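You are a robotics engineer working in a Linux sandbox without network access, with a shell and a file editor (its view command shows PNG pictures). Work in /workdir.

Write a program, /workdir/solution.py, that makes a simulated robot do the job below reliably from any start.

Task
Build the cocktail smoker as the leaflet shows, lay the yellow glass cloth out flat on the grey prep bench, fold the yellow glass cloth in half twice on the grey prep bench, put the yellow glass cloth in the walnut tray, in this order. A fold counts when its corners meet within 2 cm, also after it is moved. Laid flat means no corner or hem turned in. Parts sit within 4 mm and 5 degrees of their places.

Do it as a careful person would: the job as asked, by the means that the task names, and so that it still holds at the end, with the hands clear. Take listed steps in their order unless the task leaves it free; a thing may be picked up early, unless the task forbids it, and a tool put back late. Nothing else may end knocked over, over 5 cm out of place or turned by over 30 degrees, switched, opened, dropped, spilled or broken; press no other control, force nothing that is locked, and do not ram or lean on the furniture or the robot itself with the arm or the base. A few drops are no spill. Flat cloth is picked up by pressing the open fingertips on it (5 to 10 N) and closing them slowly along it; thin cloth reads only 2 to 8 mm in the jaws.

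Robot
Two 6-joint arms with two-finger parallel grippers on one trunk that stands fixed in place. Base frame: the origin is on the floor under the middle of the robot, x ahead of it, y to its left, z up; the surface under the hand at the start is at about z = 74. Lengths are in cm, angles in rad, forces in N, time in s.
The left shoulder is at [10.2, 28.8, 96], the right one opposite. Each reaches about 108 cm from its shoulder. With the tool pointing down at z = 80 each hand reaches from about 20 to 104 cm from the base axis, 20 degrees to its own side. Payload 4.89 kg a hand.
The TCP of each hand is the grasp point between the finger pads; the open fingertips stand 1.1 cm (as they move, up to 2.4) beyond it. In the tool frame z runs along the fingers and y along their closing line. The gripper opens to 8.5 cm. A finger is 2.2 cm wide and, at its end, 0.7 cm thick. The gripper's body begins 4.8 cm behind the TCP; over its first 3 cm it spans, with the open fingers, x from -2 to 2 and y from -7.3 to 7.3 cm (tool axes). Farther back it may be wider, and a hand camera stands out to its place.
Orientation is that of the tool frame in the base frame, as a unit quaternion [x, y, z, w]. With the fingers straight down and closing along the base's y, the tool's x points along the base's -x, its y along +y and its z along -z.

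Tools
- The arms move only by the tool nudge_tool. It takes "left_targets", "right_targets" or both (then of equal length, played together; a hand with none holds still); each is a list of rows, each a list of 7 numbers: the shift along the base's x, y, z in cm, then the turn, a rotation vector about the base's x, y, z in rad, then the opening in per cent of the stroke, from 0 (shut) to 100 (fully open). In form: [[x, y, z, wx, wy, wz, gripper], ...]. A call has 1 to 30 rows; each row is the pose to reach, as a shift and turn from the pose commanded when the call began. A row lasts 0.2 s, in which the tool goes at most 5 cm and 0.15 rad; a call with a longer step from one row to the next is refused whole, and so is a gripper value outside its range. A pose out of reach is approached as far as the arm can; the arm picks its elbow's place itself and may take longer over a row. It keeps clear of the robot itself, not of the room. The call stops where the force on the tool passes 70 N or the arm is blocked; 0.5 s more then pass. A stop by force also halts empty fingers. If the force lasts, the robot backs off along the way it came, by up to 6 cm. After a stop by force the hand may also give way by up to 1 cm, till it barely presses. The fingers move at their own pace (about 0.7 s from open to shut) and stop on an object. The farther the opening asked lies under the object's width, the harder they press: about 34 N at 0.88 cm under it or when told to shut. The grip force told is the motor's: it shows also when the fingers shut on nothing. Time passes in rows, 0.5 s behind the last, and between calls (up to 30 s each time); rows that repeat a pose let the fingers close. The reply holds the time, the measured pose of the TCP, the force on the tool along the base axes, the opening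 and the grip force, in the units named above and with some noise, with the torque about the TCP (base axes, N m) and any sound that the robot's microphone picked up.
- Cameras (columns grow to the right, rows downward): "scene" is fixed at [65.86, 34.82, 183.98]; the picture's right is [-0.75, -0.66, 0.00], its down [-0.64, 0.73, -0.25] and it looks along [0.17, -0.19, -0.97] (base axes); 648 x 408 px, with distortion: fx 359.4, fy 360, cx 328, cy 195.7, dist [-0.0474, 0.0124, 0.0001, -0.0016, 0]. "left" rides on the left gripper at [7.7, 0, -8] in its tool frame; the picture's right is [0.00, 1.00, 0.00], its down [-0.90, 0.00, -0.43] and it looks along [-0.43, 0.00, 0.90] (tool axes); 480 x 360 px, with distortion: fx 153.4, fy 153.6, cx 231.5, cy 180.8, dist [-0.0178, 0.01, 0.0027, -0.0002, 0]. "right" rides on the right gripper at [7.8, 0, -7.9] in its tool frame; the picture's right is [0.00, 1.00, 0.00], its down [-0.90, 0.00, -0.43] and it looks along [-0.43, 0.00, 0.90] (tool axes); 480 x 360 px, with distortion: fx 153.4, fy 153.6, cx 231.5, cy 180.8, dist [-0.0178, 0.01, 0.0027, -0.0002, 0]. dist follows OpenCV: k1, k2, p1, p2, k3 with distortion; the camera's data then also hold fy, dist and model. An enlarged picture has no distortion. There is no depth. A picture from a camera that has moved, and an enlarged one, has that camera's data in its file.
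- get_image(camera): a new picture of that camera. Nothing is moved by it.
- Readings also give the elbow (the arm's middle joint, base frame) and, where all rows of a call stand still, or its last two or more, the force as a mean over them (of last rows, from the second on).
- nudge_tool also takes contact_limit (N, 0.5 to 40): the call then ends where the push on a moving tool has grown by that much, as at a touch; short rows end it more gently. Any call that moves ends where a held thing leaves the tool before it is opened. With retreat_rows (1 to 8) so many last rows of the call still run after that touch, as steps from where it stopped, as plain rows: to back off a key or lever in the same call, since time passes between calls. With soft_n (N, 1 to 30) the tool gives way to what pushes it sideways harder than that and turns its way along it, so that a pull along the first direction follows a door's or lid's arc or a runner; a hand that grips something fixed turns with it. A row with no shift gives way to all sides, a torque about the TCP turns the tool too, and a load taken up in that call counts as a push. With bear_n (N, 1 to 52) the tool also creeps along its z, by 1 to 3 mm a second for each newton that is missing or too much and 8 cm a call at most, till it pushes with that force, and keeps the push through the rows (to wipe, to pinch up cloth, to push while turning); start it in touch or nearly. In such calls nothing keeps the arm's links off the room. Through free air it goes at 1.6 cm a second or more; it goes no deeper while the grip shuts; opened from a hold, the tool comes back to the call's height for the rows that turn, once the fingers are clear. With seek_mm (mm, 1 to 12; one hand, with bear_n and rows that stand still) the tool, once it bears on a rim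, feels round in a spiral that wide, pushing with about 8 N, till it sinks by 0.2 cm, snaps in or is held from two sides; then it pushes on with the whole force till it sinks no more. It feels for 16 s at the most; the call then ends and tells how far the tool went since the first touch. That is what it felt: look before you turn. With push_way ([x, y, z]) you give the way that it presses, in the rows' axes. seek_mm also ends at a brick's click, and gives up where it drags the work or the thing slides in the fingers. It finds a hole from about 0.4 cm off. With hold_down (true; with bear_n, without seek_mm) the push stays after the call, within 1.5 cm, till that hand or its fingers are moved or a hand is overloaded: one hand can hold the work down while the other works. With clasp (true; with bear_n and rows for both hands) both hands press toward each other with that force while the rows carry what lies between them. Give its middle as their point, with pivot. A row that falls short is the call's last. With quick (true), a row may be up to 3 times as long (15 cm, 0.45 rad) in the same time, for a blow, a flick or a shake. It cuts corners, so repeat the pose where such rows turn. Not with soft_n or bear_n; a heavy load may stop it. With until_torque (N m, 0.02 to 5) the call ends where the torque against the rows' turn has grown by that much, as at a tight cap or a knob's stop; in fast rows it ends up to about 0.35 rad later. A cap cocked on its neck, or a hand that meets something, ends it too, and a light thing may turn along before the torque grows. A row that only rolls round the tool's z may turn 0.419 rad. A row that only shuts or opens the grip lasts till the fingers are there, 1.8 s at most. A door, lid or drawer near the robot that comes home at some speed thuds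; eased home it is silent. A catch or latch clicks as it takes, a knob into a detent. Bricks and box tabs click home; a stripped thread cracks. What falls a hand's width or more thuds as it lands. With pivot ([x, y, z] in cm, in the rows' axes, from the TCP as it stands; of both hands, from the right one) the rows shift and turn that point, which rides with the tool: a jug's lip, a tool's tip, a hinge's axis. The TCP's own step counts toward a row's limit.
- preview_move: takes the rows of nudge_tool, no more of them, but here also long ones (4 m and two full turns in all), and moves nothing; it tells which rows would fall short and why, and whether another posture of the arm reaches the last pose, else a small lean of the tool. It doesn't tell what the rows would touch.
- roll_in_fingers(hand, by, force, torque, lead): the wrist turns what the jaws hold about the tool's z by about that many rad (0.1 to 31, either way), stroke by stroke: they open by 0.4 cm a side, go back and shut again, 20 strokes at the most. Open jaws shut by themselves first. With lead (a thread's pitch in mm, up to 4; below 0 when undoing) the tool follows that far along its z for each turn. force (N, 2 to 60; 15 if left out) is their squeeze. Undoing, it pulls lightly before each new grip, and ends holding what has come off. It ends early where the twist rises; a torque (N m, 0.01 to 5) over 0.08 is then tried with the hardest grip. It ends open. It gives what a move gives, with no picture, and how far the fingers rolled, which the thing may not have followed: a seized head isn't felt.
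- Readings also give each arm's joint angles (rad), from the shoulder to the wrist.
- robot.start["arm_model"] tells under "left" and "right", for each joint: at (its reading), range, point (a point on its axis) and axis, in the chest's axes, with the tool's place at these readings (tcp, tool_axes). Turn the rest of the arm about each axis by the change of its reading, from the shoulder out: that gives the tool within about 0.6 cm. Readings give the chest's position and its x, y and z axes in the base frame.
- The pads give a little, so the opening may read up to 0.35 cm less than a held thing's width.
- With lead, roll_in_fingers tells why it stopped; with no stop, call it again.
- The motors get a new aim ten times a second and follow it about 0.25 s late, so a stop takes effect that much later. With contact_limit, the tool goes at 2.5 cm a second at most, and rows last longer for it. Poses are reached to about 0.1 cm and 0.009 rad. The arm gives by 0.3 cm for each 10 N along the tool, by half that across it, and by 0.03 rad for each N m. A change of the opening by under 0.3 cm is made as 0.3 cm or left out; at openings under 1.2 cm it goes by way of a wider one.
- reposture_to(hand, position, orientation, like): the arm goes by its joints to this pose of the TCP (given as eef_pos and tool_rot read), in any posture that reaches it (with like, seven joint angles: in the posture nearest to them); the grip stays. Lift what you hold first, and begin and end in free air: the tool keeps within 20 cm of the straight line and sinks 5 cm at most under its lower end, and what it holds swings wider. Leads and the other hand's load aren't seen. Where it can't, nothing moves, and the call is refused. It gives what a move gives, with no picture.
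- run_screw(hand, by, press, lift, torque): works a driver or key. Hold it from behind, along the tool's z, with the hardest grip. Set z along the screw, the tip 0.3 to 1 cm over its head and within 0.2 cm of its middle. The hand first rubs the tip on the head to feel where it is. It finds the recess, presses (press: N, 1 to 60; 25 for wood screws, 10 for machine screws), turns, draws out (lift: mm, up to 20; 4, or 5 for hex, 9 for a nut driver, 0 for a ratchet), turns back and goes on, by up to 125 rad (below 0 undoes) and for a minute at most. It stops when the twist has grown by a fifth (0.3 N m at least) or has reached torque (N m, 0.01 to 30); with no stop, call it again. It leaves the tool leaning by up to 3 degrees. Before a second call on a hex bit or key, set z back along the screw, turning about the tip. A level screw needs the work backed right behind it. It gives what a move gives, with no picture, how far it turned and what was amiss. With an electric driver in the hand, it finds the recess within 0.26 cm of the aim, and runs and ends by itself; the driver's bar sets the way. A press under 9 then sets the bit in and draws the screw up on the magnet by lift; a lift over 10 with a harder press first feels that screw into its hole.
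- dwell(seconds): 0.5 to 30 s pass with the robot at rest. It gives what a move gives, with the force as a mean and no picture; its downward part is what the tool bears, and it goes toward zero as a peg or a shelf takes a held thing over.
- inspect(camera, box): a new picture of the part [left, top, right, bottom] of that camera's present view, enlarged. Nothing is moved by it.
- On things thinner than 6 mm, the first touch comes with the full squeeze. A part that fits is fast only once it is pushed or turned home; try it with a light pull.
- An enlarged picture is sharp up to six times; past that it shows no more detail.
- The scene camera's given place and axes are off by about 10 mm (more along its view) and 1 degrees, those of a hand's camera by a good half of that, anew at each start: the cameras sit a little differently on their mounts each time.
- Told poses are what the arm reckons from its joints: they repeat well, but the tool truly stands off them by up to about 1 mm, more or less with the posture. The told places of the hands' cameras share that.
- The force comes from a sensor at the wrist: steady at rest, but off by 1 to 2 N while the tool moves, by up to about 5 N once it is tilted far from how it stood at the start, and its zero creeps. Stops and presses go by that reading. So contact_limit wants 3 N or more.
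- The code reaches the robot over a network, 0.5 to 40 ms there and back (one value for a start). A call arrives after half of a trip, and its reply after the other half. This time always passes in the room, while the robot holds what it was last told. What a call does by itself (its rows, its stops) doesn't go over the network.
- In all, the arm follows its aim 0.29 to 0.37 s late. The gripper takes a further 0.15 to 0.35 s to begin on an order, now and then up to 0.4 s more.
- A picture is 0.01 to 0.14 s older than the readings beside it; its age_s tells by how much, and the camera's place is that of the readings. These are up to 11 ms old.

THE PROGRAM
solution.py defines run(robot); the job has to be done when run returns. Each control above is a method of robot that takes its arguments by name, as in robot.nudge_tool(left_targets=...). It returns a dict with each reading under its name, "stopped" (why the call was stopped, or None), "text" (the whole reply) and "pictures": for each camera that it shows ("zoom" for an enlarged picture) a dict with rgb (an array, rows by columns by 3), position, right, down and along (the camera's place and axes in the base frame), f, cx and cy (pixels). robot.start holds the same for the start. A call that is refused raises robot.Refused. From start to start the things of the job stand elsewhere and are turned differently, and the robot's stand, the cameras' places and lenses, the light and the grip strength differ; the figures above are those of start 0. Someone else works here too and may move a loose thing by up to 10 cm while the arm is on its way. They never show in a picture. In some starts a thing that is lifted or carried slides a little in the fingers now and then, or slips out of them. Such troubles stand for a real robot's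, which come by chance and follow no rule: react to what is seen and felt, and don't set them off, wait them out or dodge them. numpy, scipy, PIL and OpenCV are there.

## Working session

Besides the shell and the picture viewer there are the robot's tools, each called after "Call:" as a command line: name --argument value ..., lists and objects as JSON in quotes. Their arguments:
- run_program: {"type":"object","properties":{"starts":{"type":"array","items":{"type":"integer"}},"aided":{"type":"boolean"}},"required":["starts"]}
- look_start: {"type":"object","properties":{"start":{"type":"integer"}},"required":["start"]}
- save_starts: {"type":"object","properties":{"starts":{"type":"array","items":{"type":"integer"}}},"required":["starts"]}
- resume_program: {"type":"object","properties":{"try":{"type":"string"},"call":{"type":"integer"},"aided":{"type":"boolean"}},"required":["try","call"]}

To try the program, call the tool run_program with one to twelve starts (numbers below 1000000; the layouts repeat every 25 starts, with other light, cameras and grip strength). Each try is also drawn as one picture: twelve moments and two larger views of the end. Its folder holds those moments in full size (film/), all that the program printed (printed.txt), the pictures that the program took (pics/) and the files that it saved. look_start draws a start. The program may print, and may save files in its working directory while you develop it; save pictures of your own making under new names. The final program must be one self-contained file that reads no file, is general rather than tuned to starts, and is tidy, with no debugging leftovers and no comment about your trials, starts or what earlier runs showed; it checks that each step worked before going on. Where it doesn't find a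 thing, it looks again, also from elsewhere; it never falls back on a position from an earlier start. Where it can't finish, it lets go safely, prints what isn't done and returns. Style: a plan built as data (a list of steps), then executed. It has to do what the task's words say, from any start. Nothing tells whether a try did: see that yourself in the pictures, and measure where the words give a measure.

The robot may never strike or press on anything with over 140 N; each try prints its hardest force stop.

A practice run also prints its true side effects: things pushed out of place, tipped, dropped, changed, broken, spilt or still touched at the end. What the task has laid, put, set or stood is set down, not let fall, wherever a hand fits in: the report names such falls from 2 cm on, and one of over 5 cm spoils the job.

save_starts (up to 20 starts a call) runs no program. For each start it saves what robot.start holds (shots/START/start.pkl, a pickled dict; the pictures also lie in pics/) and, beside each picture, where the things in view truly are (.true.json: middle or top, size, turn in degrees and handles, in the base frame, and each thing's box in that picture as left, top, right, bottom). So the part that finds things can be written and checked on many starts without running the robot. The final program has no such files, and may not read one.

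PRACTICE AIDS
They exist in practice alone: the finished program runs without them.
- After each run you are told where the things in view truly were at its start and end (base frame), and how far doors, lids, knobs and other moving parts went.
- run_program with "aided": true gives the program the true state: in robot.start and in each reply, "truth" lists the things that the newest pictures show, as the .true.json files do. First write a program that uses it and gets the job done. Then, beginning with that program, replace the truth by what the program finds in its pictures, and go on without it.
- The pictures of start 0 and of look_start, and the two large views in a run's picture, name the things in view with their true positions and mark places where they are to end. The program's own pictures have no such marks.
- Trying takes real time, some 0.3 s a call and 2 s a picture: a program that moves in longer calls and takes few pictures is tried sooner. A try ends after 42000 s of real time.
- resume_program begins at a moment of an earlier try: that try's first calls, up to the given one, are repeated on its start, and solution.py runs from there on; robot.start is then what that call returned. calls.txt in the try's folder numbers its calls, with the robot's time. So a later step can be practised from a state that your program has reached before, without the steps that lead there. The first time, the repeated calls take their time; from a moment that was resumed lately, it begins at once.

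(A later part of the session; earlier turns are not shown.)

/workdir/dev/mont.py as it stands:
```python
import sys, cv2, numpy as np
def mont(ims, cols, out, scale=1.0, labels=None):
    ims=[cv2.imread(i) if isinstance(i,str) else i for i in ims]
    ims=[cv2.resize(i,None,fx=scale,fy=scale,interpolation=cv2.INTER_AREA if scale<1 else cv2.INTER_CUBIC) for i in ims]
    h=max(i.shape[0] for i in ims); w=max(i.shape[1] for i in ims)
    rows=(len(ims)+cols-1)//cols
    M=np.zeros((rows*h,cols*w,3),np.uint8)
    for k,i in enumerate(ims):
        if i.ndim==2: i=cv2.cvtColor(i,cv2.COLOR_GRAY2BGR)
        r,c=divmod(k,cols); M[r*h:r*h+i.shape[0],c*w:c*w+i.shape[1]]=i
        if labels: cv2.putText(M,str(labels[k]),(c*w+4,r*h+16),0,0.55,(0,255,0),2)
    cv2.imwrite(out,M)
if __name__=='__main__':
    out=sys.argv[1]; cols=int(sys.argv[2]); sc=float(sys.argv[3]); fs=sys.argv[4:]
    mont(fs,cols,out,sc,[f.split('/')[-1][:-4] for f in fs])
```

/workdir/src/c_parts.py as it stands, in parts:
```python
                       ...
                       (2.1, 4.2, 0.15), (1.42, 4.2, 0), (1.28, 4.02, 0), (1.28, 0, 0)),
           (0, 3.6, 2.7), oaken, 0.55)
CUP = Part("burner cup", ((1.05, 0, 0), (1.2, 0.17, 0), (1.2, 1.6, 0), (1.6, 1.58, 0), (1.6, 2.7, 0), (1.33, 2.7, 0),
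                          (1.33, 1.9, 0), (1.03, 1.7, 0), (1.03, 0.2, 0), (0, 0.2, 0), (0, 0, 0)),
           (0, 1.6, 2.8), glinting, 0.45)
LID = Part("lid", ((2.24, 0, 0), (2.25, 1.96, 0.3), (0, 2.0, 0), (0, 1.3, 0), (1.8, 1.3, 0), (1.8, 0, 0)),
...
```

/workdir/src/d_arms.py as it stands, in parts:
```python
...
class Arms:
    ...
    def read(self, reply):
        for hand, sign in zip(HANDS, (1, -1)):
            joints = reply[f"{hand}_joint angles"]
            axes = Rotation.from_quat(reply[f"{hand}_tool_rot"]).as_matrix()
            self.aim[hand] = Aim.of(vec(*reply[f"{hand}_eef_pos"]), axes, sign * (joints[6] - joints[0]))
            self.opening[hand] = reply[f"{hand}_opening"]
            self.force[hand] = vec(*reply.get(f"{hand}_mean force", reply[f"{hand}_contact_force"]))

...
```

Call:
run_program --starts '[200,201,202,205,206,207,208,209,210,211,212,213]' --aided true

```text
start 200: the program ran to its end; ended at 239 s after 157 calls; force stops 0; side effects: none; picture: runs/024_start200/film.png
truly, at the start (base frame, cm): serving slate middle [67.6, 31.7, 75.1], turned -116.0 degrees; small rocks glass middle [90.2, 48.8, 77.8], turned -44.0 degrees; oak smoker top middle [93.7, 28.8, 77.0], turned -179.0 degrees; steel burner cup middle [84.3, 37.9, 76.2], turned -179.0 degrees; dark smoker lid middle [83.4, 31.5, 75.9], turned 87.0 degrees; yellow glass cloth middle [81.9, -1.3, 76.0], its own corners [[84.1, -10.0, 74.1], [72.7, -2.2, 74.4], [70.1, -5.6, 74.4], [95.0, 2.1, 74.1]], 34% lying open; grey prep bench top [96.8, 2.3, 74.0], turned -90.0 degrees; cloth tray top [75.5, -36.6, 74.6], turned -86.0 degrees; walnut tray middle [75.5, -36.6, 75.3], turned -86.0 degrees; smoker board middle [89.4, 33.5, 74.4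], turned -89.0 degrees
truly, at the end (base frame, cm): serving slate middle [67.6, 31.7, 75.1], turned -116.0 degrees; small rocks glass middle [67.7, 31.7, 79.2], turned -45.0 degrees; oak smoker top middle [67.7, 31.7, 84.2], turned -178.0 degrees; steel burner cup middle [67.7, 31.6, 86.1], turned 134.0 degrees; dark smoker lid middle [67.7, 31.7, 87.3], turned 87.0 degrees; yellow glass cloth middle [81.9, -1.3, 76.0], its own corners [[84.1, -10.0, 74.1], [72.7, -2.2, 74.4], [70.1, -5.6, 74.4], [95.0, 2.1, 74.1]], 34% lying open; grey prep bench top [96.8, 2.3, 74.0], turned -90.0 degrees; cloth tray top [75.5, -36.6, 74.6], turned -86.0 degrees; walnut tray middle [75.5, -36.6, 75.3], turned -86.0 degrees; smoker board middle [89.4, 33.5, 74.4], turned -89.0 degrees; small white bowl middle [65.3, -62.2, 75.4], turned 180.0 degrees
sim 238.7 real 286 [0.1 0.  4.1]/0 [0.1 0.  9.1]/0 [ 0.1 -0.1 11. ]/0 [ 0.1  0.  12.2]/0

start 201: the program ran to its end; ended at 204 s after 127 calls; force stops 0; side effects: none; picture: runs/024_start201/film.png
truly, at the start (base frame, cm): serving slate middle [66.4, 44.3, 75.1], turned 167.0 degrees; small rocks glass middle [85.7, 58.8, 77.8], turned 95.0 degrees; oak smoker top middle [90.9, 35.4, 77.0], turned -159.0 degrees; steel burner cup middle [80.4, 49.0, 76.2], turned -144.0 degrees; dark smoker lid middle [80.7, 42.1, 75.9], turned 68.0 degrees; yellow glass cloth middle [81.9, 8.7, 76.0], its own corners [[84.1, 0.0, 74.1], [72.7, 7.8, 74.4], [70.1, 4.4, 74.4], [95.0, 12.1, 74.1]], 34% lying open; grey prep bench top [96.8, 12.3, 74.0], turned -90.0 degrees; cloth tray top [76.2, -19.1, 74.6], turned -80.0 degrees; walnut tray middle [76.2, -19.1, 75.3], turned -80.0 degrees; smoker board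 middle [86.8, 44.8, 74.4], turned -90.0 degrees
truly, at the end (base frame, cm): serving slate middle [66.4, 44.3, 75.1], turned 167.0 degrees; small rocks glass middle [66.3, 44.2, 79.2], turned 99.0 degrees; oak smoker top middle [66.3, 44.1, 84.2], turned -160.0 degrees; steel burner cup middle [66.3, 44.1, 86.1], turned -144.0 degrees; dark smoker lid middle [66.3, 44.1, 87.3], turned 51.0 degrees; yellow glass cloth middle [81.9, 8.7, 76.0], its own corners [[84.1, 0.0, 74.1], [72.7, 7.8, 74.4], [70.1, 4.4, 74.4], [95.0, 12.1, 74.1]], 34% lying open; grey prep bench top [96.8, 12.3, 74.0], turned -90.0 degrees; cloth tray top [76.2, -19.1, 74.6], turned -80.0 degrees; small white bowl middle [65.3, -52.2, 75.4], turned 180.0 degrees; walnut tray middle [76.2, -19.1, 75.3], turned -80.0 degrees; smoker board middle [86.8, 44.8, 74.4], turned -90.0 degrees; cedar block middle [78.3, -59.2, 78.9], turned -90.0 degrees
sim 203.6 real 259 [-0.1 -0.1  4.1]/0 [-0.1 -0.2  9.1]/0 [-0.1 -0.2 11. ]/0 [-0.1 -0.2 12.2]/0

start 202: the program ran to its end; ended at 216 s after 127 calls; force stops 0; side effects: none; picture: runs/024_start202/film.png
truly, at the start (base frame, cm): serving slate middle [64.6, 37.2, 75.1], turned -105.0 degrees; small rocks glass middle [96.2, 48.8, 78.3], turned -103.0 degrees; oak smoker top middle [88.6, 38.9, 77.0], turned 175.0 degrees; steel burner cup middle [81.3, 53.7, 76.2], turned 76.0 degrees; dark smoker lid middle [80.4, 35.3, 75.9], turned -79.0 degrees; yellow glass cloth middle [81.9, 8.7, 76.0], its own corners [[84.1, 0.0, 74.1], [72.7, 7.8, 74.4], [70.1, 4.4, 74.4], [95.0, 12.1, 74.1]], 34% lying open; grey prep bench top [96.8, 12.3, 74.0], turned -90.0 degrees; cloth tray top [79.3, -30.8, 74.6], turned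 -90.0 degrees; walnut tray middle [79.3, -30.8, 75.3], turned -90.0 degrees
truly, at the end (base frame, cm): serving slate middle [64.6, 37.2, 75.1], turned -105.0 degrees; small rocks glass middle [64.6, 37.2, 79.2], turned -104.0 degrees; oak smoker top middle [64.6, 37.2, 84.2], turned 175.0 degrees; steel burner cup middle [64.6, 37.2, 86.1], turned 75.0 degrees; dark smoker lid middle [64.6, 37.1, 87.3], turned -79.0 degrees; yellow glass cloth middle [81.9, 8.7, 76.0], its own corners [[84.1, 0.0, 74.1], [72.7, 7.8, 74.4], [70.1, 4.4, 74.4], [95.0, 12.1, 74.1]], 34% lying open; grey prep bench top [96.8, 12.3, 74.0], turned -90.0 degrees; cloth tray top [79.3, -30.8, 74.6], turned -90.0 degrees; small white bowl middle [65.3, -52.2, 75.4], turned 180.0 degrees; walnut tray middle [79.3, -30.8, 75.3], turned -90.0 degrees; smoker board middle [84.8, 44.1, 74.4], turned -95.0 degrees; cedar block middle [78.3, -59.2, 78.9], turned -90.0 degrees
sim 215.5 real 270 [0.  0.  4.1]/0 [0.  0.  9.1]/0 [ 0.  0. 11.]/0 [ 0.  -0.1 12.2]/0

start 205: the program ran to its end; ended at 152 s after 93 calls; force stops 0; side effects: none; picture: runs/024_start205/film.png
truly, at the start (base frame, cm): serving slate middle [66.8, 45.9, 75.1], turned -16.0 degrees; small rocks glass middle [88.9, 48.5, 78.7], turned -53.0 degrees; oak smoker top middle [95.8, 37.4, 76.7], turned -62.0 degrees; steel burner cup middle [79.6, 45.6, 76.2], turned -107.0 degrees; dark smoker lid middle [85.6, 35.7, 75.9], turned 155.0 degrees; yellow glass cloth middle [81.9, 8.7, 76.0], its own corners [[84.1, 0.0, 74.1], [72.7, 7.8, 74.4], [70.1, 4.4, 74.4], [95.0, 12.1, 74.1]], 34% lying open; grey prep bench top [96.8, 12.3, 74.0], turned -90.0 degrees; cloth tray top [74.5, -30.6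, 74.6], turned -93.0 degrees; smoker board middle [86.0, 43.8, 74.4], turned -93.0 degrees; walnut tray middle [74.5, -30.6, 75.3], turned -93.0 degrees
truly, at the end (base frame, cm): serving slate middle [66.8, 45.9, 75.1], turned -16.0 degrees; small rocks glass middle [66.8, 45.9, 79.2], turned -53.0 degrees; oak smoker top middle [66.8, 45.9, 84.2], turned -61.0 degrees; steel burner cup middle [88.9, 42.9, 76.2], turned -106.0 degrees; dark smoker lid middle [85.6, 35.7, 75.9], turned 155.0 degrees; yellow glass cloth middle [81.9, 8.7, 76.0], its own corners [[84.1, 0.0, 74.1], [72.7, 7.8, 74.4], [70.1, 4.4, 74.4], [95.0, 12.1, 74.1]], 34% lying open; grey prep bench top [96.8, 12.3, 74.0], turned -90.0 degrees; cloth tray top [74.5, -30.6, 74.6], turned -93.0 degrees; walnut tray middle [74.5, -30.6, 75.3], turned -93.0 degrees; small white bowl middle [65.3, -52.2, 75.4], turned 180.0 degrees; smoker board middle [86.0, 43.8, 74.4], turned -93.0 degrees; cedar block middle [78.3, -59.2, 78.9], turned -90.0 degrees
TROUBLE the burner cup lies where the hand can't take it
sim 152.3 real 211 [0.  0.  4.1]/0 [0.  0.  9.1]/0 [22.1 -3.   1.1]/0 [ 18.8 -10.2   0.8]/0

start 206: the program ran to its end; ended at 222 s after 133 calls; force stops 0; side effects: none; picture: runs/024_start206/film.png
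truly, at the start (base frame, cm): serving slate middle [65.1, 29.4, 75.1], turned 158.0 degrees; small rocks glass middle [94.0, 46.1, 78.4], turned 126.0 degrees; oak smoker top middle [90.8, 28.7, 77.0], turned -131.0 degrees; steel burner cup middle [82.8, 42.3, 76.2], turned 160.0 degrees; dark smoker lid middle [79.0, 29.3, 75.9], turned 24.0 degrees; yellow glass cloth middle [81.9, -1.3, 76.0], its own corners [[84.1, -10.0, 74.1], [72.7, -2.2, 74.4], [70.1, -5.6, 74.4], [95.0, 2.1, 74.1]], 34% lying open; grey prep bench top [96.8, 2.3, 74.0], turned -90.0 degrees; cloth tray top [76.7, -34.6, 74.6], turned -86.0 degrees; smoker board middle [84.8, 36.4, 74.4], turned -99.0 degrees
truly, at the end (base frame, cm): serving slate middle [65.1, 29.4, 75.1], turned 158.0 degrees; small rocks glass middle [65.3, 29.4, 79.2], turned 84.0 degrees; oak smoker top middle [65.3, 29.3, 84.2], turned -131.0 degrees; steel burner cup middle [65.3, 29.3, 86.1], turned 160.0 degrees; dark smoker lid middle [65.3, 29.3, 87.3], turned 53.0 degrees; yellow glass cloth middle [81.9, -1.3, 76.0], its own corners [[84.1, -10.0, 74.1], [72.7, -2.2, 74.4], [70.1, -5.6, 74.4], [95.0, 2.1, 74.1]], 34% lying open; grey prep bench top [96.8, 2.3, 74.0], turned -90.0 degrees; cloth tray top [76.7, -34.6, 74.6], turned -86.0 degrees; walnut tray middle [76.7, -34.6, 75.3], turned -86.0 degrees; smoker board middle [84.8, 36.4, 74.4], turned -99.0 degrees; small white bowl middle [65.3, -62.2, 75.4], turned 180.0 degrees
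sim 222.2 real 277 [0.2 0.  4.1]/0 [ 0.2 -0.1  9.1]/0 [ 0.2 -0.1 11. ]/0 [ 0.2 -0.1 12.2]/0

start 207: the program ran to its end; ended at 208 s after 127 calls; force stops 0; side effects: none; picture: runs/024_start207/film.png
truly, at the start (base frame, cm): serving slate middle [66.4, 44.5, 75.1], turned 89.0 degrees; small rocks glass middle [89.0, 63.5, 77.8], turned -42.0 degrees; oak smoker top middle [96.2, 39.5, 77.0], turned 148.0 degrees; steel burner cup middle [84.3, 52.6, 76.2], turned 171.0 degrees; dark smoker lid middle [80.2, 40.8, 75.9], turned 170.0 degrees; yellow glass cloth middle [81.9, 13.7, 76.0], its own corners [[84.1, 5.0, 74.1], [72.7, 12.8, 74.4], [70.1, 9.4, 74.4], [95.0, 17.1, 74.1]], 34% lying open; grey prep bench top [96.8, 17.3, 74.0], turned -90.0 degrees; cloth tray top [75.3, -16.5, 74.6], turned -96.0 degrees; walnut tray middle [75.3, -16.5, 75.3], turned -96.0 degrees
truly, at the end (base frame, cm): serving slate middle [66.4, 44.5, 75.1], turned 89.0 degrees; small rocks glass middle [66.4, 44.5, 79.2], turned -42.0 degrees; oak smoker top middle [66.4, 44.5, 84.2], turned 148.0 degrees; steel burner cup middle [66.4, 44.5, 86.1], turned 166.0 degrees; dark smoker lid middle [66.4, 44.5, 87.3], turned 156.0 degrees; yellow glass cloth middle [81.9, 13.7, 76.0], its own corners [[84.1, 5.0, 74.1], [72.7, 12.8, 74.4], [70.1, 9.4, 74.4], [95.0, 17.1, 74.1]], 34% lying open; grey prep bench top [96.8, 17.3, 74.0], turned -90.0 degrees; cloth tray top [75.3, -16.5, 74.6], turned -96.0 degrees; small white bowl middle [65.3, -47.2, 75.4], turned 180.0 degrees; walnut tray middle [75.3, -16.5, 75.3], turned -96.0 degrees; cedar block middle [78.3, -54.2, 78.9], turned -90.0 degrees; smoker board middle [88.5, 47.4, 74.4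], turned -99.0 degrees
sim 208.3 real 262 [0.  0.  4.1]/0 [0.  0.  9.1]/0 [ 0.  0. 11.]/0 [ 0.   0.  12.2]/0

start 208: the program ran to its end; ended at 206 s after 127 calls; force stops 0; side effects: none; picture: runs/024_start208/film.png
truly, at the start (base frame, cm): serving slate middle [66.8, 35.5, 75.1], turned 20.0 degrees; small rocks glass middle [95.2, 54.0, 77.8], turned 26.0 degrees; oak smoker top middle [95.3, 35.2, 77.0], turned -61.0 degrees; steel burner cup middle [82.1, 46.2, 76.2], turned 39.0 degrees; dark smoker lid middle [82.3, 31.8, 75.9], turned 37.0 degrees; yellow glass cloth middle [81.9, 3.7, 76.0], its own corners [[84.1, -5.0, 74.1], [72.7, 2.8, 74.4], [70.1, -0.6, 74.4], [95.0, 7.1, 74.1]], 34% lying open; grey prep bench top [96.8, 7.3, 74.0], turned -90.0 degrees; cloth tray top [78.0, -30.0, 74.6], turned -97.0 degrees; walnut tray middle [78.0, -30.0, 75.3], turned -97.0 degrees
truly, at the end (base frame, cm): serving slate middle [66.8, 35.5, 75.1], turned 20.0 degrees; small rocks glass middle [66.8, 35.5, 79.2], turned 26.0 degrees; oak smoker top middle [66.9, 35.5, 84.2], turned -61.0 degrees; steel burner cup middle [66.9, 35.6, 86.1], turned 39.0 degrees; dark smoker lid middle [66.9, 35.7, 87.3], turned 37.0 degrees; yellow glass cloth middle [81.9, 3.7, 76.0], its own corners [[84.1, -5.0, 74.1], [72.7, 2.8, 74.4], [70.1, -0.6, 74.4], [95.0, 7.1, 74.1]], 34% lying open; grey prep bench top [96.8, 7.3, 74.0], turned -90.0 degrees; cloth tray top [78.0, -30.0, 74.6], turned -97.0 degrees; walnut tray middle [78.0, -30.0, 75.3], turned -97.0 degrees; small white bowl middle [65.3, -57.2, 75.4], turned 180.0 degrees; smoker board middle [88.7, 38.5, 74.4], turned -86.0 degrees
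sim 206.1 real 259 [0.  0.  4.1]/0 [0.1 0.  9.1]/0 [ 0.1  0.1 11. ]/0 [ 0.1  0.2 12.2]/0

start 209: the program ran to its end; ended at 254 s after 157 calls; force stops 0; side effects: none; picture: runs/024_start209/film.png
truly, at the start (base frame, cm): serving slate middle [71.9, 42.8, 75.1], turned -59.0 degrees; small rocks glass middle [94.8, 63.0, 77.8], turned -27.0 degrees; oak smoker top middle [96.0, 38.7, 76.6], turned 148.0 degrees; steel burner cup middle [86.5, 59.1, 76.2], turned 89.0 degrees; dark smoker lid middle [85.5, 39.4, 75.7], turned -90.0 degrees; yellow glass cloth middle [86.9, 13.7, 76.0], its own corners [[89.1, 5.0, 74.1], [77.7, 12.8, 74.4], [75.1, 9.4, 74.4], [100.0, 17.1, 74.1]], 34% lying open; grey prep bench top [101.8, 17.3, 74.0], turned -90.0 degrees; cloth tray top [80.0, -20.4, 74.6], turned -89.0 degrees; walnut tray middle [80.0, -20.4, 75.3], turned -89.0 degrees
truly, at the end (base frame, cm): serving slate middle [71.9, 42.8, 75.1], turned -59.0 degrees; small rocks glass middle [72.0, 42.8, 79.2], turned -25.0 degrees; oak smoker top middle [72.1, 42.9, 84.2], turned -153.0 degrees; steel burner cup middle [72.2, 42.8, 86.1], turned 75.0 degrees; dark smoker lid middle [72.2, 42.7, 87.3], turned -165.0 degrees; yellow glass cloth middle [86.9, 13.7, 76.0], its own corners [[89.1, 5.0, 74.1], [77.7, 12.8, 74.4], [75.1, 9.4, 74.4], [100.0, 17.1, 74.1]], 34% lying open; grey prep bench top [101.8, 17.3, 74.0], turned -90.0 degrees; cloth tray top [80.0, -20.4, 74.6], turned -89.0 degrees; small white bowl middle [70.3, -47.2, 75.4], turned 180.0 degrees; walnut tray middle [80.0, -20.4, 75.3], turned -89.0 degrees; cedar block middle [83.3, -54.2, 78.9], turned -90.0 degrees
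sim 253.5 real 310 [0.1 0.  4.1]/0 [0.2 0.1 9.1]/0 [ 0.3  0.  11. ]/0 [ 0.3 -0.1 12.2]/0

start 210: the program ran to its end; ended at 244 s after 157 calls; force stops 0; side effects: none; picture: runs/024_start210/film.png
truly, at the start (base frame, cm): serving slate middle [67.2, 53.4, 75.1], turned 4.0 degrees; small rocks glass middle [86.0, 63.9, 77.8], turned 22.0 degrees; oak smoker top middle [92.3, 42.7, 77.0], turned -8.0 degrees; steel burner cup middle [82.2, 48.9, 76.2], turned 99.0 degrees; dark smoker lid middle [82.5, 40.7, 75.9], turned -144.0 degrees; yellow glass cloth middle [81.9, 13.8, 76.0], its own corners [[84.1, 5.0, 74.1], [72.7, 12.9, 74.4], [70.1, 9.4, 74.4], [95.0, 17.2, 74.1]], 34% lying open; grey prep bench top [96.8, 17.3, 74.0], turned -90.0 degrees; cloth tray top [78.0, -20.2, 74.6], turned -97.0 degrees; walnut tray middle [78.0, -20.2, 75.3], turned -97.0 degrees; smoker board middle [87.2, 47.1, 74.4], turned -97.0 degrees
truly, at the end (base frame, cm): serving slate middle [67.2, 53.4, 75.1], turned 4.0 degrees; small rocks glass middle [67.2, 53.2, 79.2], turned 23.0 degrees; oak smoker top middle [67.1, 53.2, 84.2], turned -9.0 degrees; steel burner cup middle [67.1, 53.2, 86.1], turned 101.0 degrees; dark smoker lid middle [67.1, 53.1, 87.3], turned -142.0 degrees; yellow glass cloth middle [81.9, 13.8, 76.0], its own corners [[84.1, 5.0, 74.1], [72.7, 12.9, 74.4], [70.1, 9.4, 74.4], [95.0, 17.2, 74.1]], 34% lying open; grey prep bench top [96.8, 17.3, 74.0], turned -90.0 degrees; cloth tray top [78.0, -20.2, 74.6], turned -97.0 degrees; small white bowl middle [65.3, -47.2, 75.4], turned 180.0 degrees; walnut tray middle [78.0, -20.2, 75.3], turned -97.0 degrees; cedar block middle [78.3, -54.2, 78.9], turned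 -90.0 degrees; smoker board middle [87.2, 47.1, 74.4], turned -97.0 degrees
sim 243.5 real 299 [ 0.  -0.2  4.1]/0 [-0.1 -0.2  9.1]/0 [-0.1 -0.2 11. ]/0 [-0.1 -0.3 12.2]/0

start 211: the program ran to its end; ended at 246 s after 160 calls; force stops 0; side effects: none; picture: runs/024_start211/film.png
truly, at the start (base frame, cm): serving slate middle [66.9, 54.8, 75.1], turned -33.0 degrees; small rocks glass middle [93.5, 63.1, 78.7], turned 91.0 degrees; oak smoker top middle [94.2, 48.8, 77.0], turned -177.0 degrees; steel burner cup middle [82.8, 59.9, 76.2], turned -169.0 degrees; dark smoker lid middle [81.2, 48.6, 75.9], turned 0.0 degrees; yellow glass cloth middle [82.0, 18.7, 76.0], its own corners [[84.1, 10.0, 74.1], [72.7, 17.8, 74.4], [70.1, 14.4, 74.4], [95.0, 22.1, 74.1]], 34% lying open; grey prep bench top [96.8, 22.3, 74.0], turned -90.0 degrees; cloth tray top [77.1, -17.6, 74.6], turned -88.0 degrees; smoker board middle [86.3, 55.9, 74.4], turned -93.0 degrees; walnut tray middle [77.1, -17.6, 75.3], turned -88.0 degrees
truly, at the end (base frame, cm): serving slate middle [66.9, 54.8, 75.1], turned -33.0 degrees; small rocks glass middle [66.8, 54.8, 79.2], turned 91.0 degrees; oak smoker top middle [66.8, 54.8, 84.2], turned 173.0 degrees; steel burner cup middle [66.8, 54.9, 86.1], turned -165.0 degrees; dark smoker lid middle [66.9, 54.9, 87.3], turned 0.0 degrees; yellow glass cloth middle [82.0, 18.7, 76.0], its own corners [[84.1, 10.0, 74.1], [72.7, 17.8, 74.4], [70.1, 14.4, 74.4], [95.0, 22.1, 74.1]], 34% lying open; grey prep bench top [96.8, 22.3, 74.0], turned -90.0 degrees; cloth tray top [77.1, -17.6, 74.6], turned -88.0 degrees; small white bowl middle [65.3, -42.2, 75.4], turned 180.0 degrees; cedar block middle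 [78.3, -49.2, 78.9], turned -90.0 degrees; walnut tray middle [77.1, -17.6, 75.3], turned -88.0 degrees
sim 246.0 real 298 [-0.1  0.   4.1]/0 [-0.1  0.   9.1]/0 [-0.1  0.1 11. ]/0 [ 0.   0.1 12.2]/0

start 212: the program ran to its end; ended at 214 s after 126 calls; force stops 0; side effects: none; picture: runs/024_start212/film.png
truly, at the start (base frame, cm): serving slate middle [66.5, 29.5, 75.1], turned 153.0 degrees; small rocks glass middle [97.3, 46.6, 77.8], turned 87.0 degrees; oak smoker top middle [93.3, 29.8, 77.0], turned 135.0 degrees; steel burner cup middle [82.5, 22.5, 75.4], turned 174.0 degrees; dark smoker lid middle [82.8, 43.8, 75.9], turned 151.0 degrees; yellow glass cloth middle [81.9, -1.3, 76.0], its own corners [[84.1, -10.0, 74.1], [72.7, -2.2, 74.4], [70.1, -5.6, 74.4], [95.0, 2.1, 74.1]], 34% lying open; grey prep bench top [96.8, 2.3, 74.0], turned -90.0 degrees; cloth tray top [76.7, -36.6, 74.6], turned -85.0 degrees; walnut tray middle [76.7, -36.6, 75.3], turned -85.0 degrees; smoker board middle [86.8, 34.7, 74.4], turned -90.0 degrees
truly, at the end (base frame, cm): serving slate middle [66.5, 29.5, 75.1], turned 153.0 degrees; small rocks glass middle [66.5, 29.6, 79.2], turned 87.0 degrees; oak smoker top middle [66.5, 29.6, 84.2], turned 135.0 degrees; steel burner cup middle [66.4, 29.5, 86.1], turned -129.0 degrees; dark smoker lid middle [66.5, 29.6, 87.3], turned 151.0 degrees; yellow glass cloth middle [81.9, -1.3, 76.0], its own corners [[84.1, -10.0, 74.1], [72.7, -2.2, 74.4], [70.1, -5.6, 74.4], [95.0, 2.1, 74.1]], 34% lying open; grey prep bench top [96.8, 2.3, 74.0], turned -90.0 degrees; cloth tray top [76.7, -36.6, 74.6], turned -85.0 degrees; walnut tray middle [76.7, -36.6, 75.3], turned -85.0 degrees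; smoker board middle [86.8, 34.8, 74.4], turned -90.0 degrees; small white bowl middle [65.3, -62.2, 75.4], turned 180.0 degrees
sim 214.4 real 265 [0.  0.1 4.1]/0 [0.  0.1 9.1]/0 [-0.1  0.  11. ]/0 [ 0.   0.1 12.2]/0

start 213: the program ran to its end; ended at 242 s after 157 calls; force stops 0; side effects: none; picture: runs/024_start213/film.png
truly, at the start (base frame, cm): serving slate middle [68.5, 44.1, 75.1], turned 103.0 degrees; small rocks glass middle [91.9, 58.7, 78.7], turned 71.0 degrees; oak smoker top middle [93.6, 41.4, 77.0], turned -69.0 degrees; steel burner cup middle [84.0, 52.9, 76.2], turned -170.0 degrees; dark smoker lid middle [83.6, 46.7, 75.9], turned -170.0 degrees; yellow glass cloth middle [81.9, 13.8, 76.0], its own corners [[84.1, 5.0, 74.1], [72.7, 12.9, 74.4], [70.1, 9.4, 74.4], [95.0, 17.2, 74.1]], 34% lying open; grey prep bench top [96.8, 17.3, 74.0], turned -90.0 degrees; cloth tray top [77.3, -23.7, 74.6], turned -81.0 degrees; walnut tray middle [77.3, -23.7, 75.3], turned -81.0 degrees; smoker board middle [89.7, 49.3, 74.4], turned -80.0 degrees
truly, at the end (base frame, cm): serving slate middle [68.5, 44.1, 75.1], turned 103.0 degrees; small rocks glass middle [68.5, 44.1, 79.2], turned 71.0 degrees; oak smoker top middle [68.5, 44.1, 84.2], turned -70.0 degrees; steel burner cup middle [68.5, 44.1, 86.1], turned 145.0 degrees; dark smoker lid middle [68.5, 44.0, 87.3], turned -170.0 degrees; yellow glass cloth middle [81.9, 13.8, 76.0], its own corners [[84.1, 5.0, 74.1], [72.7, 12.9, 74.4], [70.1, 9.4, 74.4], [95.0, 17.2, 74.1]], 34% lying open; grey prep bench top [96.8, 17.3, 74.0], turned -90.0 degrees; cloth tray top [77.3, -23.7, 74.6], turned -81.0 degrees; small white bowl middle [65.3, -47.2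, 75.4], turned 180.0 degrees; walnut tray middle [77.3, -23.7, 75.3], turned -81.0 degrees; cedar block middle [78.3, -54.2, 78.9], turned -90.0 degrees; smoker board middle [89.7, 49.3, 74.4], turned -80.0 degrees
sim 241.5 real 301 [0.  0.  4.1]/0 [0.  0.  9.1]/0 [ 0.  0. 11.]/0 [ 0.  -0.1 12.2]/0
```

```bash
cd /workdir; ls runs/024_start205; tail -12 runs/024_start205/log.txt; for s in 200 209 210 211 213; do echo "== $s"; grep -n -B3 -A4 -E "STOP|SOUND" runs/024_start$s/log.txt | head -30; done
```

```text
calls.txt
film
film.png
log.txt
pics
printed.txt
solution.py
[  86 #25] examine glass        [66.83 45.96 79.13] t0 s0.92 err [ 0.03  0.06 -0.07] tilt 0
[  94 #27] examine oak top      [95.81 37.42 76.78] t19 s0.76 err [0.01 0.02 0.08] tilt 19
[  99 #29] stays   oak top      [95.83 37.41 76.81] t19 s0.70 err [0.03 0.01 0.11] tilt 19
[ 102 #30] stays   oak top      [95.85 37.39 76.77] t19 s0.63 err [ 0.05 -0.01  0.07] tilt 19
[ 104 #31] grip    oak top      [95.81 37.42 76.78] t19 s0.76 err [0.01 0.02 0.08] tilt 19
[ 109 #33] stays   glass        [66.87 45.93 79.17] t0 s0.81 err [ 0.07  0.03 -0.03] tilt 0
[ 109 #33] hold    oak top      [73.83 45.53 87.44] t0 s0.00 err [0.03 0.03 0.04] tilt 0
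[ 115 #36] lowered oak top      [0.44 0.   2.2 ] t156 s0.00 0.07
[ 127 #42] examine oak top      [66.88 45.97 84.19] t0 s0.85 err [ 0.08  0.07 -0.01] tilt 0
[ 134 #44] examine burner cup   [79.68 45.59 76.31] t0 s0.82 err [ 0.08 -0.01  0.11] tilt 0
[ 139 #46] stays   burner cup   [79.71 45.74 76.26] t0 s0.00 err [-9.19  2.84  0.06] tilt 0
[ 148 #51] examine burner cup   [78.35 46.17 76.29] t98 s0.51 err [-10.55   3.27   0.09] tilt 0
== 200
== 209
== 210
== 211
11-[  99 #29] stays   oak top      [94.22 48.79 77.03] t0 s0.83 err [ 0.02 -0.01  0.03] tilt 0
12-[ 102 #30] stays   oak top      [94.22 48.79 77.03] t0 s0.80 err [ 0.02 -0.01  0.03] tilt 0
13-[ 104 #31] grip    oak top      [94.23 48.79 77.06] t0 s0.88 err [ 0.03 -0.01  0.06] tilt 0
14:[ 107 #33]    STOP stopped in row 5 (left hand): the held thing left the tool; the commanded pose is now the measured one
15-[ 115 #36] examine oak top      [94.03 49.53 75.68] t20 s0.10 err [-3.17 -0.57 -0.92] tilt 13
16-[ 132 #40] examine oak top      [97.19 50.02 76.56] t13 s0.82 err [-0.01 -0.08 -0.04] tilt 13
17-[ 137 #42] stays   oak top      [97.12 50.02 76.62] t13 s0.82 err [-0.08 -0.08  0.02] tilt 13
18-[ 140 #43] stays   oak top      [97.13 50.05 76.6 ] t13 s0.75 err [-0.07 -0.05 -0.  ] tilt 13
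== 213
```

```bash
cd /workdir; for s in 200 209 210 213; do echo "== $s"; cut -c1-100 runs/024_start$s/log.txt | grep -E "examine|lowered|grip|s0.[0-4]" | grep -v hold; done; ls runs/024_start205/pics | tail -5
```

```text
== 200
[  51 #10] examine glass        [90.2  48.84 77.83] t0 s0.87 err [-0.    0.04  0.03] tilt 0
[  56 #12] stays   glass        [90.39 48.31 78.58] t0 s0.04 err [-6.61 -4.29  0.78] tilt 0
[  66 #17] examine glass        [90.28 49.61 80.44] t65 s0.26 err [-6.72 -2.99  2.64] tilt 0
[  84 #21] examine glass        [96.9  52.6  77.85] t0 s0.85 err [-0.1  -0.    0.05] tilt 0
[  94 #25] grip    glass        [96.9  52.6  77.85] t0 s0.85 err [-0.1  -0.    0.05] tilt 0
[ 106 #30] lowered glass        [0.18 0.   1.87] t172 s0.00 0.11
[ 117 #36] examine glass        [67.65 31.67 79.21] t0 s0.91 err [-0.05 -0.03  0.01] tilt 0
[ 125 #38] examine oak top      [93.66 28.83 77.12] t0 s0.84 err [-0.04  0.03  0.12] tilt 0
[ 134 #42] grip    oak top      [93.66 28.83 77.12] t0 s0.84 err [-0.04  0.03  0.12] tilt 0
[ 144 #47] lowered oak top      [-0.01  0.    2.31] t180 s0.00 0.04
[ 156 #53] examine oak top      [67.68 31.67 84.23] t0 s0.87 err [-0.02  0.07  0.03] tilt 0
[ 163 #55] examine burner cup   [84.26 37.94 76.36] t0 s0.85 err [-0.04  0.04  0.16] tilt 0
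[ 174 #59] grip    burner cup   [84.26 37.94 76.36] t0 s0.85 err [-0.04 -0.06  0.16] tilt 0
[ 185 #64] lowered burner cup   [-0.01  0.    2.26] t180 s0.00 0.32
[ 197 #70] examine burner cup   [67.67 31.67 86.17] t0 s0.79 err [-0.03  0.07  0.07] tilt 0
[ 204 #72] examine lid          [83.39 31.51 76.06] t0 s0.87 err [-0.01  0.01  0.16] tilt 0
[ 214 #76] grip    lid          [83.39 31.51 76.06] t0 s0.87 err [-0.01  0.01  0.16] tilt 0
[ 224 #81] lowered lid          [ 0.02 -0.    1.53] t180 s0.00 0.03
[ 236 #87] examine lid          [67.65 31.67 87.42] t0 s0.85 err [-0.05 -0.03  0.12] tilt 0
== 209
[  55 #10] examine glass        [94.77 63.06 77.86] t0 s0.83 err [-0.03  0.06  0.06] tilt 0
[  60 #12] stays   glass        [95.55 63.18 76.99] t0 s0.03 err [-6.15 -7.02 -0.81] tilt 0
[  71 #17] examine glass        [94.74 62.75 77.39] t97 s0.35 err [-6.96 -7.45 -0.41] tilt 0
[  90 #21] examine glass        [101.66  70.27  77.84] t0 s0.87 err [-0.04  0.07  0.04] tilt 0
[ 100 #25] grip    glass        [101.66  70.27  77.84] t0 s0.87 err [-0.04  0.07  0.04] tilt 0
[ 111 #30] lowered glass        [0.55 0.   1.76] t156 s0.00 0.06
[ 123 #36] examine glass        [72.05 42.89 79.25] t0 s0.91 err [0.05 0.09 0.05] tilt 0
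[ 131 #38] examine oak top      [95.99 38.75 76.7 ] t15 s0.84 err [-0.01  0.05  0.1 ] tilt 15
[ 143 #42] grip    oak top      [95.99 38.75 76.7 ] t15 s0.84 err [-0.01  0.05 -0.  ] tilt 16
[ 154 #47] lowered oak top      [0.29 0.   2.26] t164 s0.00 -0.07
[ 166 #53] examine oak top      [72.05 42.86 84.29] t0 s0.91 err [0.05 0.06 0.09] tilt 0
[ 174 #55] examine burner cup   [86.53 59.12 76.37] t0 s0.83 err [0.03 0.02 0.17] tilt 0
[ 184 #59] grip    burner cup   [86.53 59.12 76.37] t0 s0.83 err [0.03 0.12 0.07] tilt 0
[ 195 #64] lowered burner cup   [-0.01  0.    2.25] t180 s0.00 0.31
[ 207 #70] examine burner cup   [72.18 42.87 86.15] t0 s0.77 err [-0.02  0.07  0.05] tilt 0
[ 214 #72] examine lid          [85.54 39.42 75.78] t18 s0.87 err [0.04 0.02 0.08] tilt 18
[ 227 #76] grip    lid          [85.54 39.42 75.78] t18 s0.87 err [-0.16  0.02  0.08] tilt 18
[ 239 #81] lowered lid          [-0.04  0.    1.43] t180 s0.00 0.1
[ 250 #87] examine lid          [72.18 42.78 87.4 ] t0 s0.84 err [-0.02  0.08  0.1 ] tilt 0
== 210
[  55 #10] examine glass        [86.03 63.82 77.7 ] t0 s0.90 err [ 0.03 -0.08 -0.1 ] tilt 0
[  65 #14] grip    glass        [86.03 63.82 77.7 ] t0 s0.90 err [ 0.03  0.02 -0.1 ] tilt 0
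[  75 #19] lowered glass        [-0.03  0.    1.87] t180 s0.00 -0.04
[  87 #25] examine glass        [67.14 53.23 79.11] t0 s0.90 err [-0.06 -0.07 -0.09] tilt 0
[  95 #27] examine oak top      [92.25 42.67 77.  ] t0 s0.86 err [-0.05 -0.03  0.  ] tilt 0
[ 105 #31] grip    oak top      [92.25 42.67 77.  ] t0 s0.86 err [-0.05 -0.03  0.  ] tilt 0
[ 115 #36] lowered oak top      [0.01 0.   2.3 ] t180 s0.00 0.04
[ 128 #42] examine oak top      [67.09 53.17 84.2 ] t0 s0.88 err [-0.01 -0.03  0.  ] tilt 0
[ 135 #44] examine burner cup   [82.2  48.82 76.3 ] t0 s0.85 err [-0.   -0.08  0.1 ] tilt 0
[ 146 #48] grip    burner cup   [82.2  48.82 76.3 ] t0 s0.85 err [-0.    0.02 -0.  ] tilt 0
[ 156 #53] lowered burner cup   [-0.02 -0.    2.24] t180 s0.00 0.36
[ 168 #59] examine burner cup   [67.08 53.16 86.09] t0 s0.80 err [-0.02 -0.04 -0.01] tilt 0
[ 176 #61] examine lid          [82.45 40.61 75.85] t0 s0.90 err [-0.05 -0.09 -0.05] tilt 0
[ 181 #63] stays   lid          [82.01 40.41 76.35] t0 s0.12 err [-4.99 -2.99  0.45] tilt 0
[ 192 #68] examine lid          [83.95 40.09 74.12] t8 s0.18 err [-3.05 -3.31 -1.78] tilt 0
[ 207 #72] examine lid          [86.95 43.31 75.89] t0 s0.90 err [-0.05 -0.09 -0.01] tilt 0
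[ 217 #76] grip    lid          [86.95 43.31 75.89] t0 s0.90 err [-0.05  0.01 -0.01] tilt 0
[ 228 #81] lowered lid          [0.02 0.   1.52] t180 s0.00 -0.05
[ 240 #87] examine lid          [67.04 53.09 87.4 ] t0 s0.84 err [-0.06 -0.01  0.1 ] tilt 0
== 213
[  56 #10] examine glass        [91.81 58.82 78.67] t0 s0.79 err [-0.09  0.12 -0.03] tilt 0
[  66 #14] grip    glass        [91.81 58.82 78.67] t0 s0.79 err [-0.09  0.12 -0.03] tilt 0
[  76 #19] lowered glass        [-0.02  0.    1.94] t180 s0.00 -0.03
[  88 #25] examine glass        [68.43 44.18 79.16] t0 s0.90 err [-0.07  0.08 -0.04] tilt 0
[  96 #27] examine oak top      [93.55 41.45 76.99] t0 s0.81 err [-0.05  0.05 -0.01] tilt 0
[ 105 #31] grip    oak top      [93.55 41.45 76.99] t0 s0.81 err [-0.05  0.15 -0.01] tilt 0
[ 116 #36] lowered oak top      [0.01 0.   2.28] t180 s0.00 -0.01
[ 128 #42] examine oak top      [68.46 44.15 84.19] t0 s0.86 err [-0.04  0.05 -0.01] tilt 0
[ 135 #44] examine burner cup   [83.91 52.96 76.3 ] t0 s0.82 err [-0.09  0.06  0.1 ] tilt 0
[ 144 #48] grip    burner cup   [83.91 52.96 76.3 ] t0 s0.82 err [0.01 0.06 0.1 ] tilt 0
[ 155 #53] lowered burner cup   [0.06 0.   2.2 ] t180 s0.00 0.39
[ 167 #59] examine burner cup   [68.49 44.14 86.1 ] t0 s0.76 err [-0.01  0.04  0.  ] tilt 0
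[ 175 #61] examine lid          [83.56 46.81 75.94] t0 s0.86 err [-0.04  0.11  0.04] tilt 0
[ 180 #63] stays   lid          [82.82 46.   76.65] t0 s0.09 err [-5.98  1.8   0.75] tilt 0
[ 190 #68] examine lid          [83.13 46.19 75.24] t15 s0.13 err [-5.67  1.99 -0.66] tilt 0
[ 205 #72] examine lid          [88.82 44.26 75.88] t0 s0.82 err [ 0.02  0.06 -0.02] tilt 0
[ 215 #76] grip    lid          [88.82 44.26 75.88] t0 s0.82 err [ 0.02  0.16 -0.02] tilt 0
[ 226 #81] lowered lid          [-0.02  0.    1.53] t180 s0.00 -0.07
[ 238 #87] examine lid          [68.52 44.11 87.3 ] t0 s0.79 err [ 0.02  0.11 -0.  ] tilt 0
107_zoom.png
109_zoom.json
109_zoom.png
112_scene.json
112_scene.png
```

```bash
cd /workdir; ls runs/024_start205/pics | grep png | tail -4; python3 dev/mont.py view/a.png 3 0.7 $(ls runs/024_start205/pics/*zoom.png | tail -3); grep -h "examine" runs/024_*/log.txt runs/023*/printed.txt | awk '{print}' | sed -E 's/.*examine (.{12}).*\] (t[0-9]+) s([0-9.]+) err \[(.*)\] tilt (.*)/\1 \3 \2 \5 \4/' | sort | awk '{k=$1; if(k!=p){n=0;p=k}; n++; if(n<=7) print}'
```

```text
101_zoom.png
107_zoom.png
109_zoom.png
112_scene.png
burner cup   0.46 t12 0 0.2  0.08 0.16
burner cup   0.51 t98 0 -10.55   3.27   0.09
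burner cup   0.69 t0 0 -0.09  0.07 -0.03
burner cup   0.73 t0 0 -0.01 -0.08 -0.03
burner cup   0.74 t76 76 -0.03 -0.14  0.04
burner cup   0.75 t0 0  0.02 -0.02 -0.04
burner cup   0.75 t0 0 -0.02  0.06 -0.06
glass        0.26 t65 0 -6.72 -2.99  2.64
glass        0.35 t97 0 -6.96 -7.45 -0.41
glass        0.79 t0 0  0.06  0.06 -0.05
glass        0.79 t0 0 -0.09  0.12 -0.03
glass        0.82 t0 0 -0.04  0.   -0.06
glass        0.83 t0 0 -0.03  0.06  0.06
glass        0.85 t0 0  0.   -0.01 -0.14
lid          0.13 t15 0 -5.67  1.99 -0.66
lid          0.18 t8 0 -3.05 -3.31 -1.78
lid          0.79 t0 0  0.02  0.11 -0.  
lid          0.81 t0 0 -0.09  0.04  0.04
lid          0.82 t0 0  0.02  0.06 -0.02
lid          0.82 t0 0  0.1  -0.13 -0.02
lid          0.83 t0 0 -0.05  0.01  0.03
oak top      0.10 t20 13 -3.17 -0.57 -0.92
oak top      0.76 t19 19 0.01 0.02 0.08
oak top      0.79 t17 17 -0.04  0.03 -0.02
oak top      0.81 t0 0 -0.03 -0.12 -0.04
oak top      0.81 t0 0 -0.05  0.05 -0.01
oak top      0.82 t13 13 -0.01 -0.08 -0.04
oak top      0.83 t0 0  0.02  0.   -0.08
```

View /workdir/view/a.png

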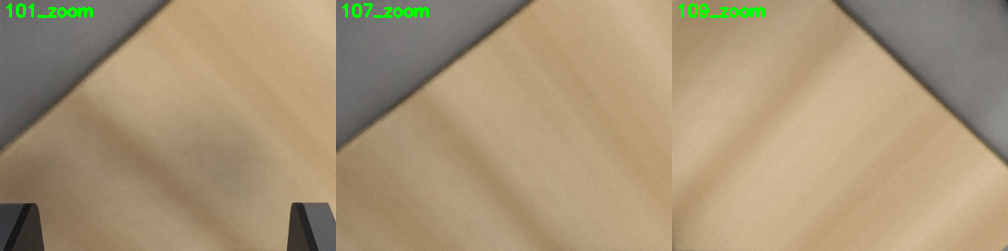

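```bash
cd /workdir; python3 - <<'E'
p='src/c_parts.py'; s=open(p).read()
s=s.replace("(0, 1.6, 2.8), glinting, 0.45)","(0, 1.6, 2.8), glinting, 0.6)").replace("(0, 3.6, 2.7), oaken, 0.55)","(0, 3.6, 2.7), oaken, 0.6)")
open(p,'w').write(s)
E
for r in 015 016 017 018 019; do echo "== $r"; grep -E "cloth|gaps" runs/${r}_start0/printed.txt | sed -E "s/.*own_corners': (\[\[.*\]\]).*/\1/" | cut -c1-170; done; grep -m1 "cloth" runs/016_start0/printed.txt; ls runs/016_start0/pics | grep png
```

```text
== 015
[[99.9, -11.8, 74.1], [60.2, -7.9, 74.1], [63.2, 19.2, 74.1], [102.1, 15.4, 74.1]]
[[98.1, -11.9, 74.1], [62.3, -8.1, 74.1], [65.2, 19.3, 74.1], [100.5, 15.4, 74.1]]
[[79.0, -9.5, 78.4], [78.7, -9.7, 78.4], [82.6, 17.1, 78.5], [82.8, 16.9, 79.0]]
   gaps {'10': 0.4, '20': 26.8, '21': 27.1, '30': 26.7, '31': 26.9, '32': 0.6}
[[78.3, -10.1, 74.3], [78.1, -9.5, 74.1], [80.1, 17.9, 74.1], [80.6, 17.2, 74.1]]
   gaps {'10': 0.7, '20': 28.1, '21': 27.5, '30': 27.4, '31': 26.8, '32': 0.9}
[[78.3, -10.1, 74.3], [78.1, -9.5, 74.1], [80.1, 17.9, 74.1], [80.6, 17.2, 74.1]]
   gaps {'10': 0.7, '20': 28.1, '21': 27.5, '30': 27.4, '31': 26.8, '32': 0.9}
[[78.3, -10.1, 74.3], [78.1, -9.5, 74.1], [80.1, 17.9, 74.1], [80.6, 17.2, 74.1]]
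   gaps {'10': 0.7, '20': 28.1, '21': 27.5, '30': 27.4, '31': 26.8, '32': 0.9}
== 016
[[78.3, -10.1, 74.3], [78.1, -9.5, 74.1], [80.1, 17.9, 74.1], [80.6, 17.2, 74.1]]
[[78.7, -8.1, 74.3], [78.6, -7.8, 74.1], [80.5, 15.8, 74.1], [80.6, 15.1, 74.2]]
[[79.7, 2.3, 79.1], [79.0, 2.2, 78.6], [79.2, 4.9, 78.1], [79.6, 4.8, 79.6]]
   gaps {'10': 0.9, '20': 2.8, '21': 2.8, '30': 2.6, '31': 2.8, '32': 1.6}
[[80.1, -0.2, 74.2], [79.6, 1.8, 74.1], [79.6, 2.6, 74.1], [79.7, 2.0, 74.3]]
   gaps {'10': 2.1, '20': 2.8, '21': 0.8, '30': 2.2, '31': 0.3, '32': 0.6}
[[80.2, -0.2, 74.2], [79.7, 1.8, 74.1], [79.7, 2.7, 74.1], [79.8, 2.1, 74.3]]
   gaps {'10': 2.1, '20': 2.9, '21': 0.9, '30': 2.3, '31': 0.4, '32': 0.6}
[[80.2, -0.2, 74.2], [79.8, 1.8, 74.1], [79.7, 2.7, 74.1], [79.8, 2.2, 74.3]]
   gaps {'10': 2.0, '20': 2.9, '21': 0.9, '30': 2.4, '31': 0.4, '32': 0.5}
== 017
[[63.2, 13.6, 75.0], [54.7, 1.6, 74.0], [54.8, 1.6, 74.7], [62.4, 13.1, 75.4]]
   gaps {'10': 14.7, '20': 14.7, '21': 0.7, '30': 1.0, '31': 13.9, '32': 13.8}
[[63.1, 13.6, 74.8], [54.6, 1.7, 73.9], [54.8, 1.5, 74.1], [62.6, 13.2, 75.2]]
   gaps {'10': 14.7, '20': 14.7, '21': 0.3, '30': 0.8, '31': 14.1, '32': 14.1}
== 018
[[80.1, 4.4, 74.2], [79.4, 6.4, 74.1], [79.5, 7.7, 74.1], [79.6, 7.0, 74.3]]
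   gaps {'10': 2.1, '20': 3.4, '21': 1.3, '30': 2.6, '31': 0.7, '32': 0.7}
[[80.2, 4.6, 74.2], [79.5, 6.6, 74.1], [79.6, 7.8, 74.1], [79.7, 7.1, 74.3]]
   gaps {'10': 2.1, '20': 3.3, '21': 1.2, '30': 2.6, '31': 0.6, '32': 0.7}
== 019
   cloth {'centre': [69.9, 4.7, 74.2], 'top_z': 75.6, 'own_corners': [[78.3, -10.1, 74.3], [78.1, -9.5, 74.1], [80.1, 17.9, 74.1], [80.6, 17.2, 74.1]], 'lies_open': 0.51}
134_zoom.png
135_scene.png
143_scene.png
144_left.png
145_right.png
146_zoom.png
147_zoom.png
149_zoom.png
150_zoom.png
152_zoom.png
158_zoom.png
```

```bash
cd /workdir; python3 dev/mont.py view/a.png 3 1.0 runs/016_start0/pics/{146,147,149,150,152,158}_zoom.png
```

```text
(no output)
```

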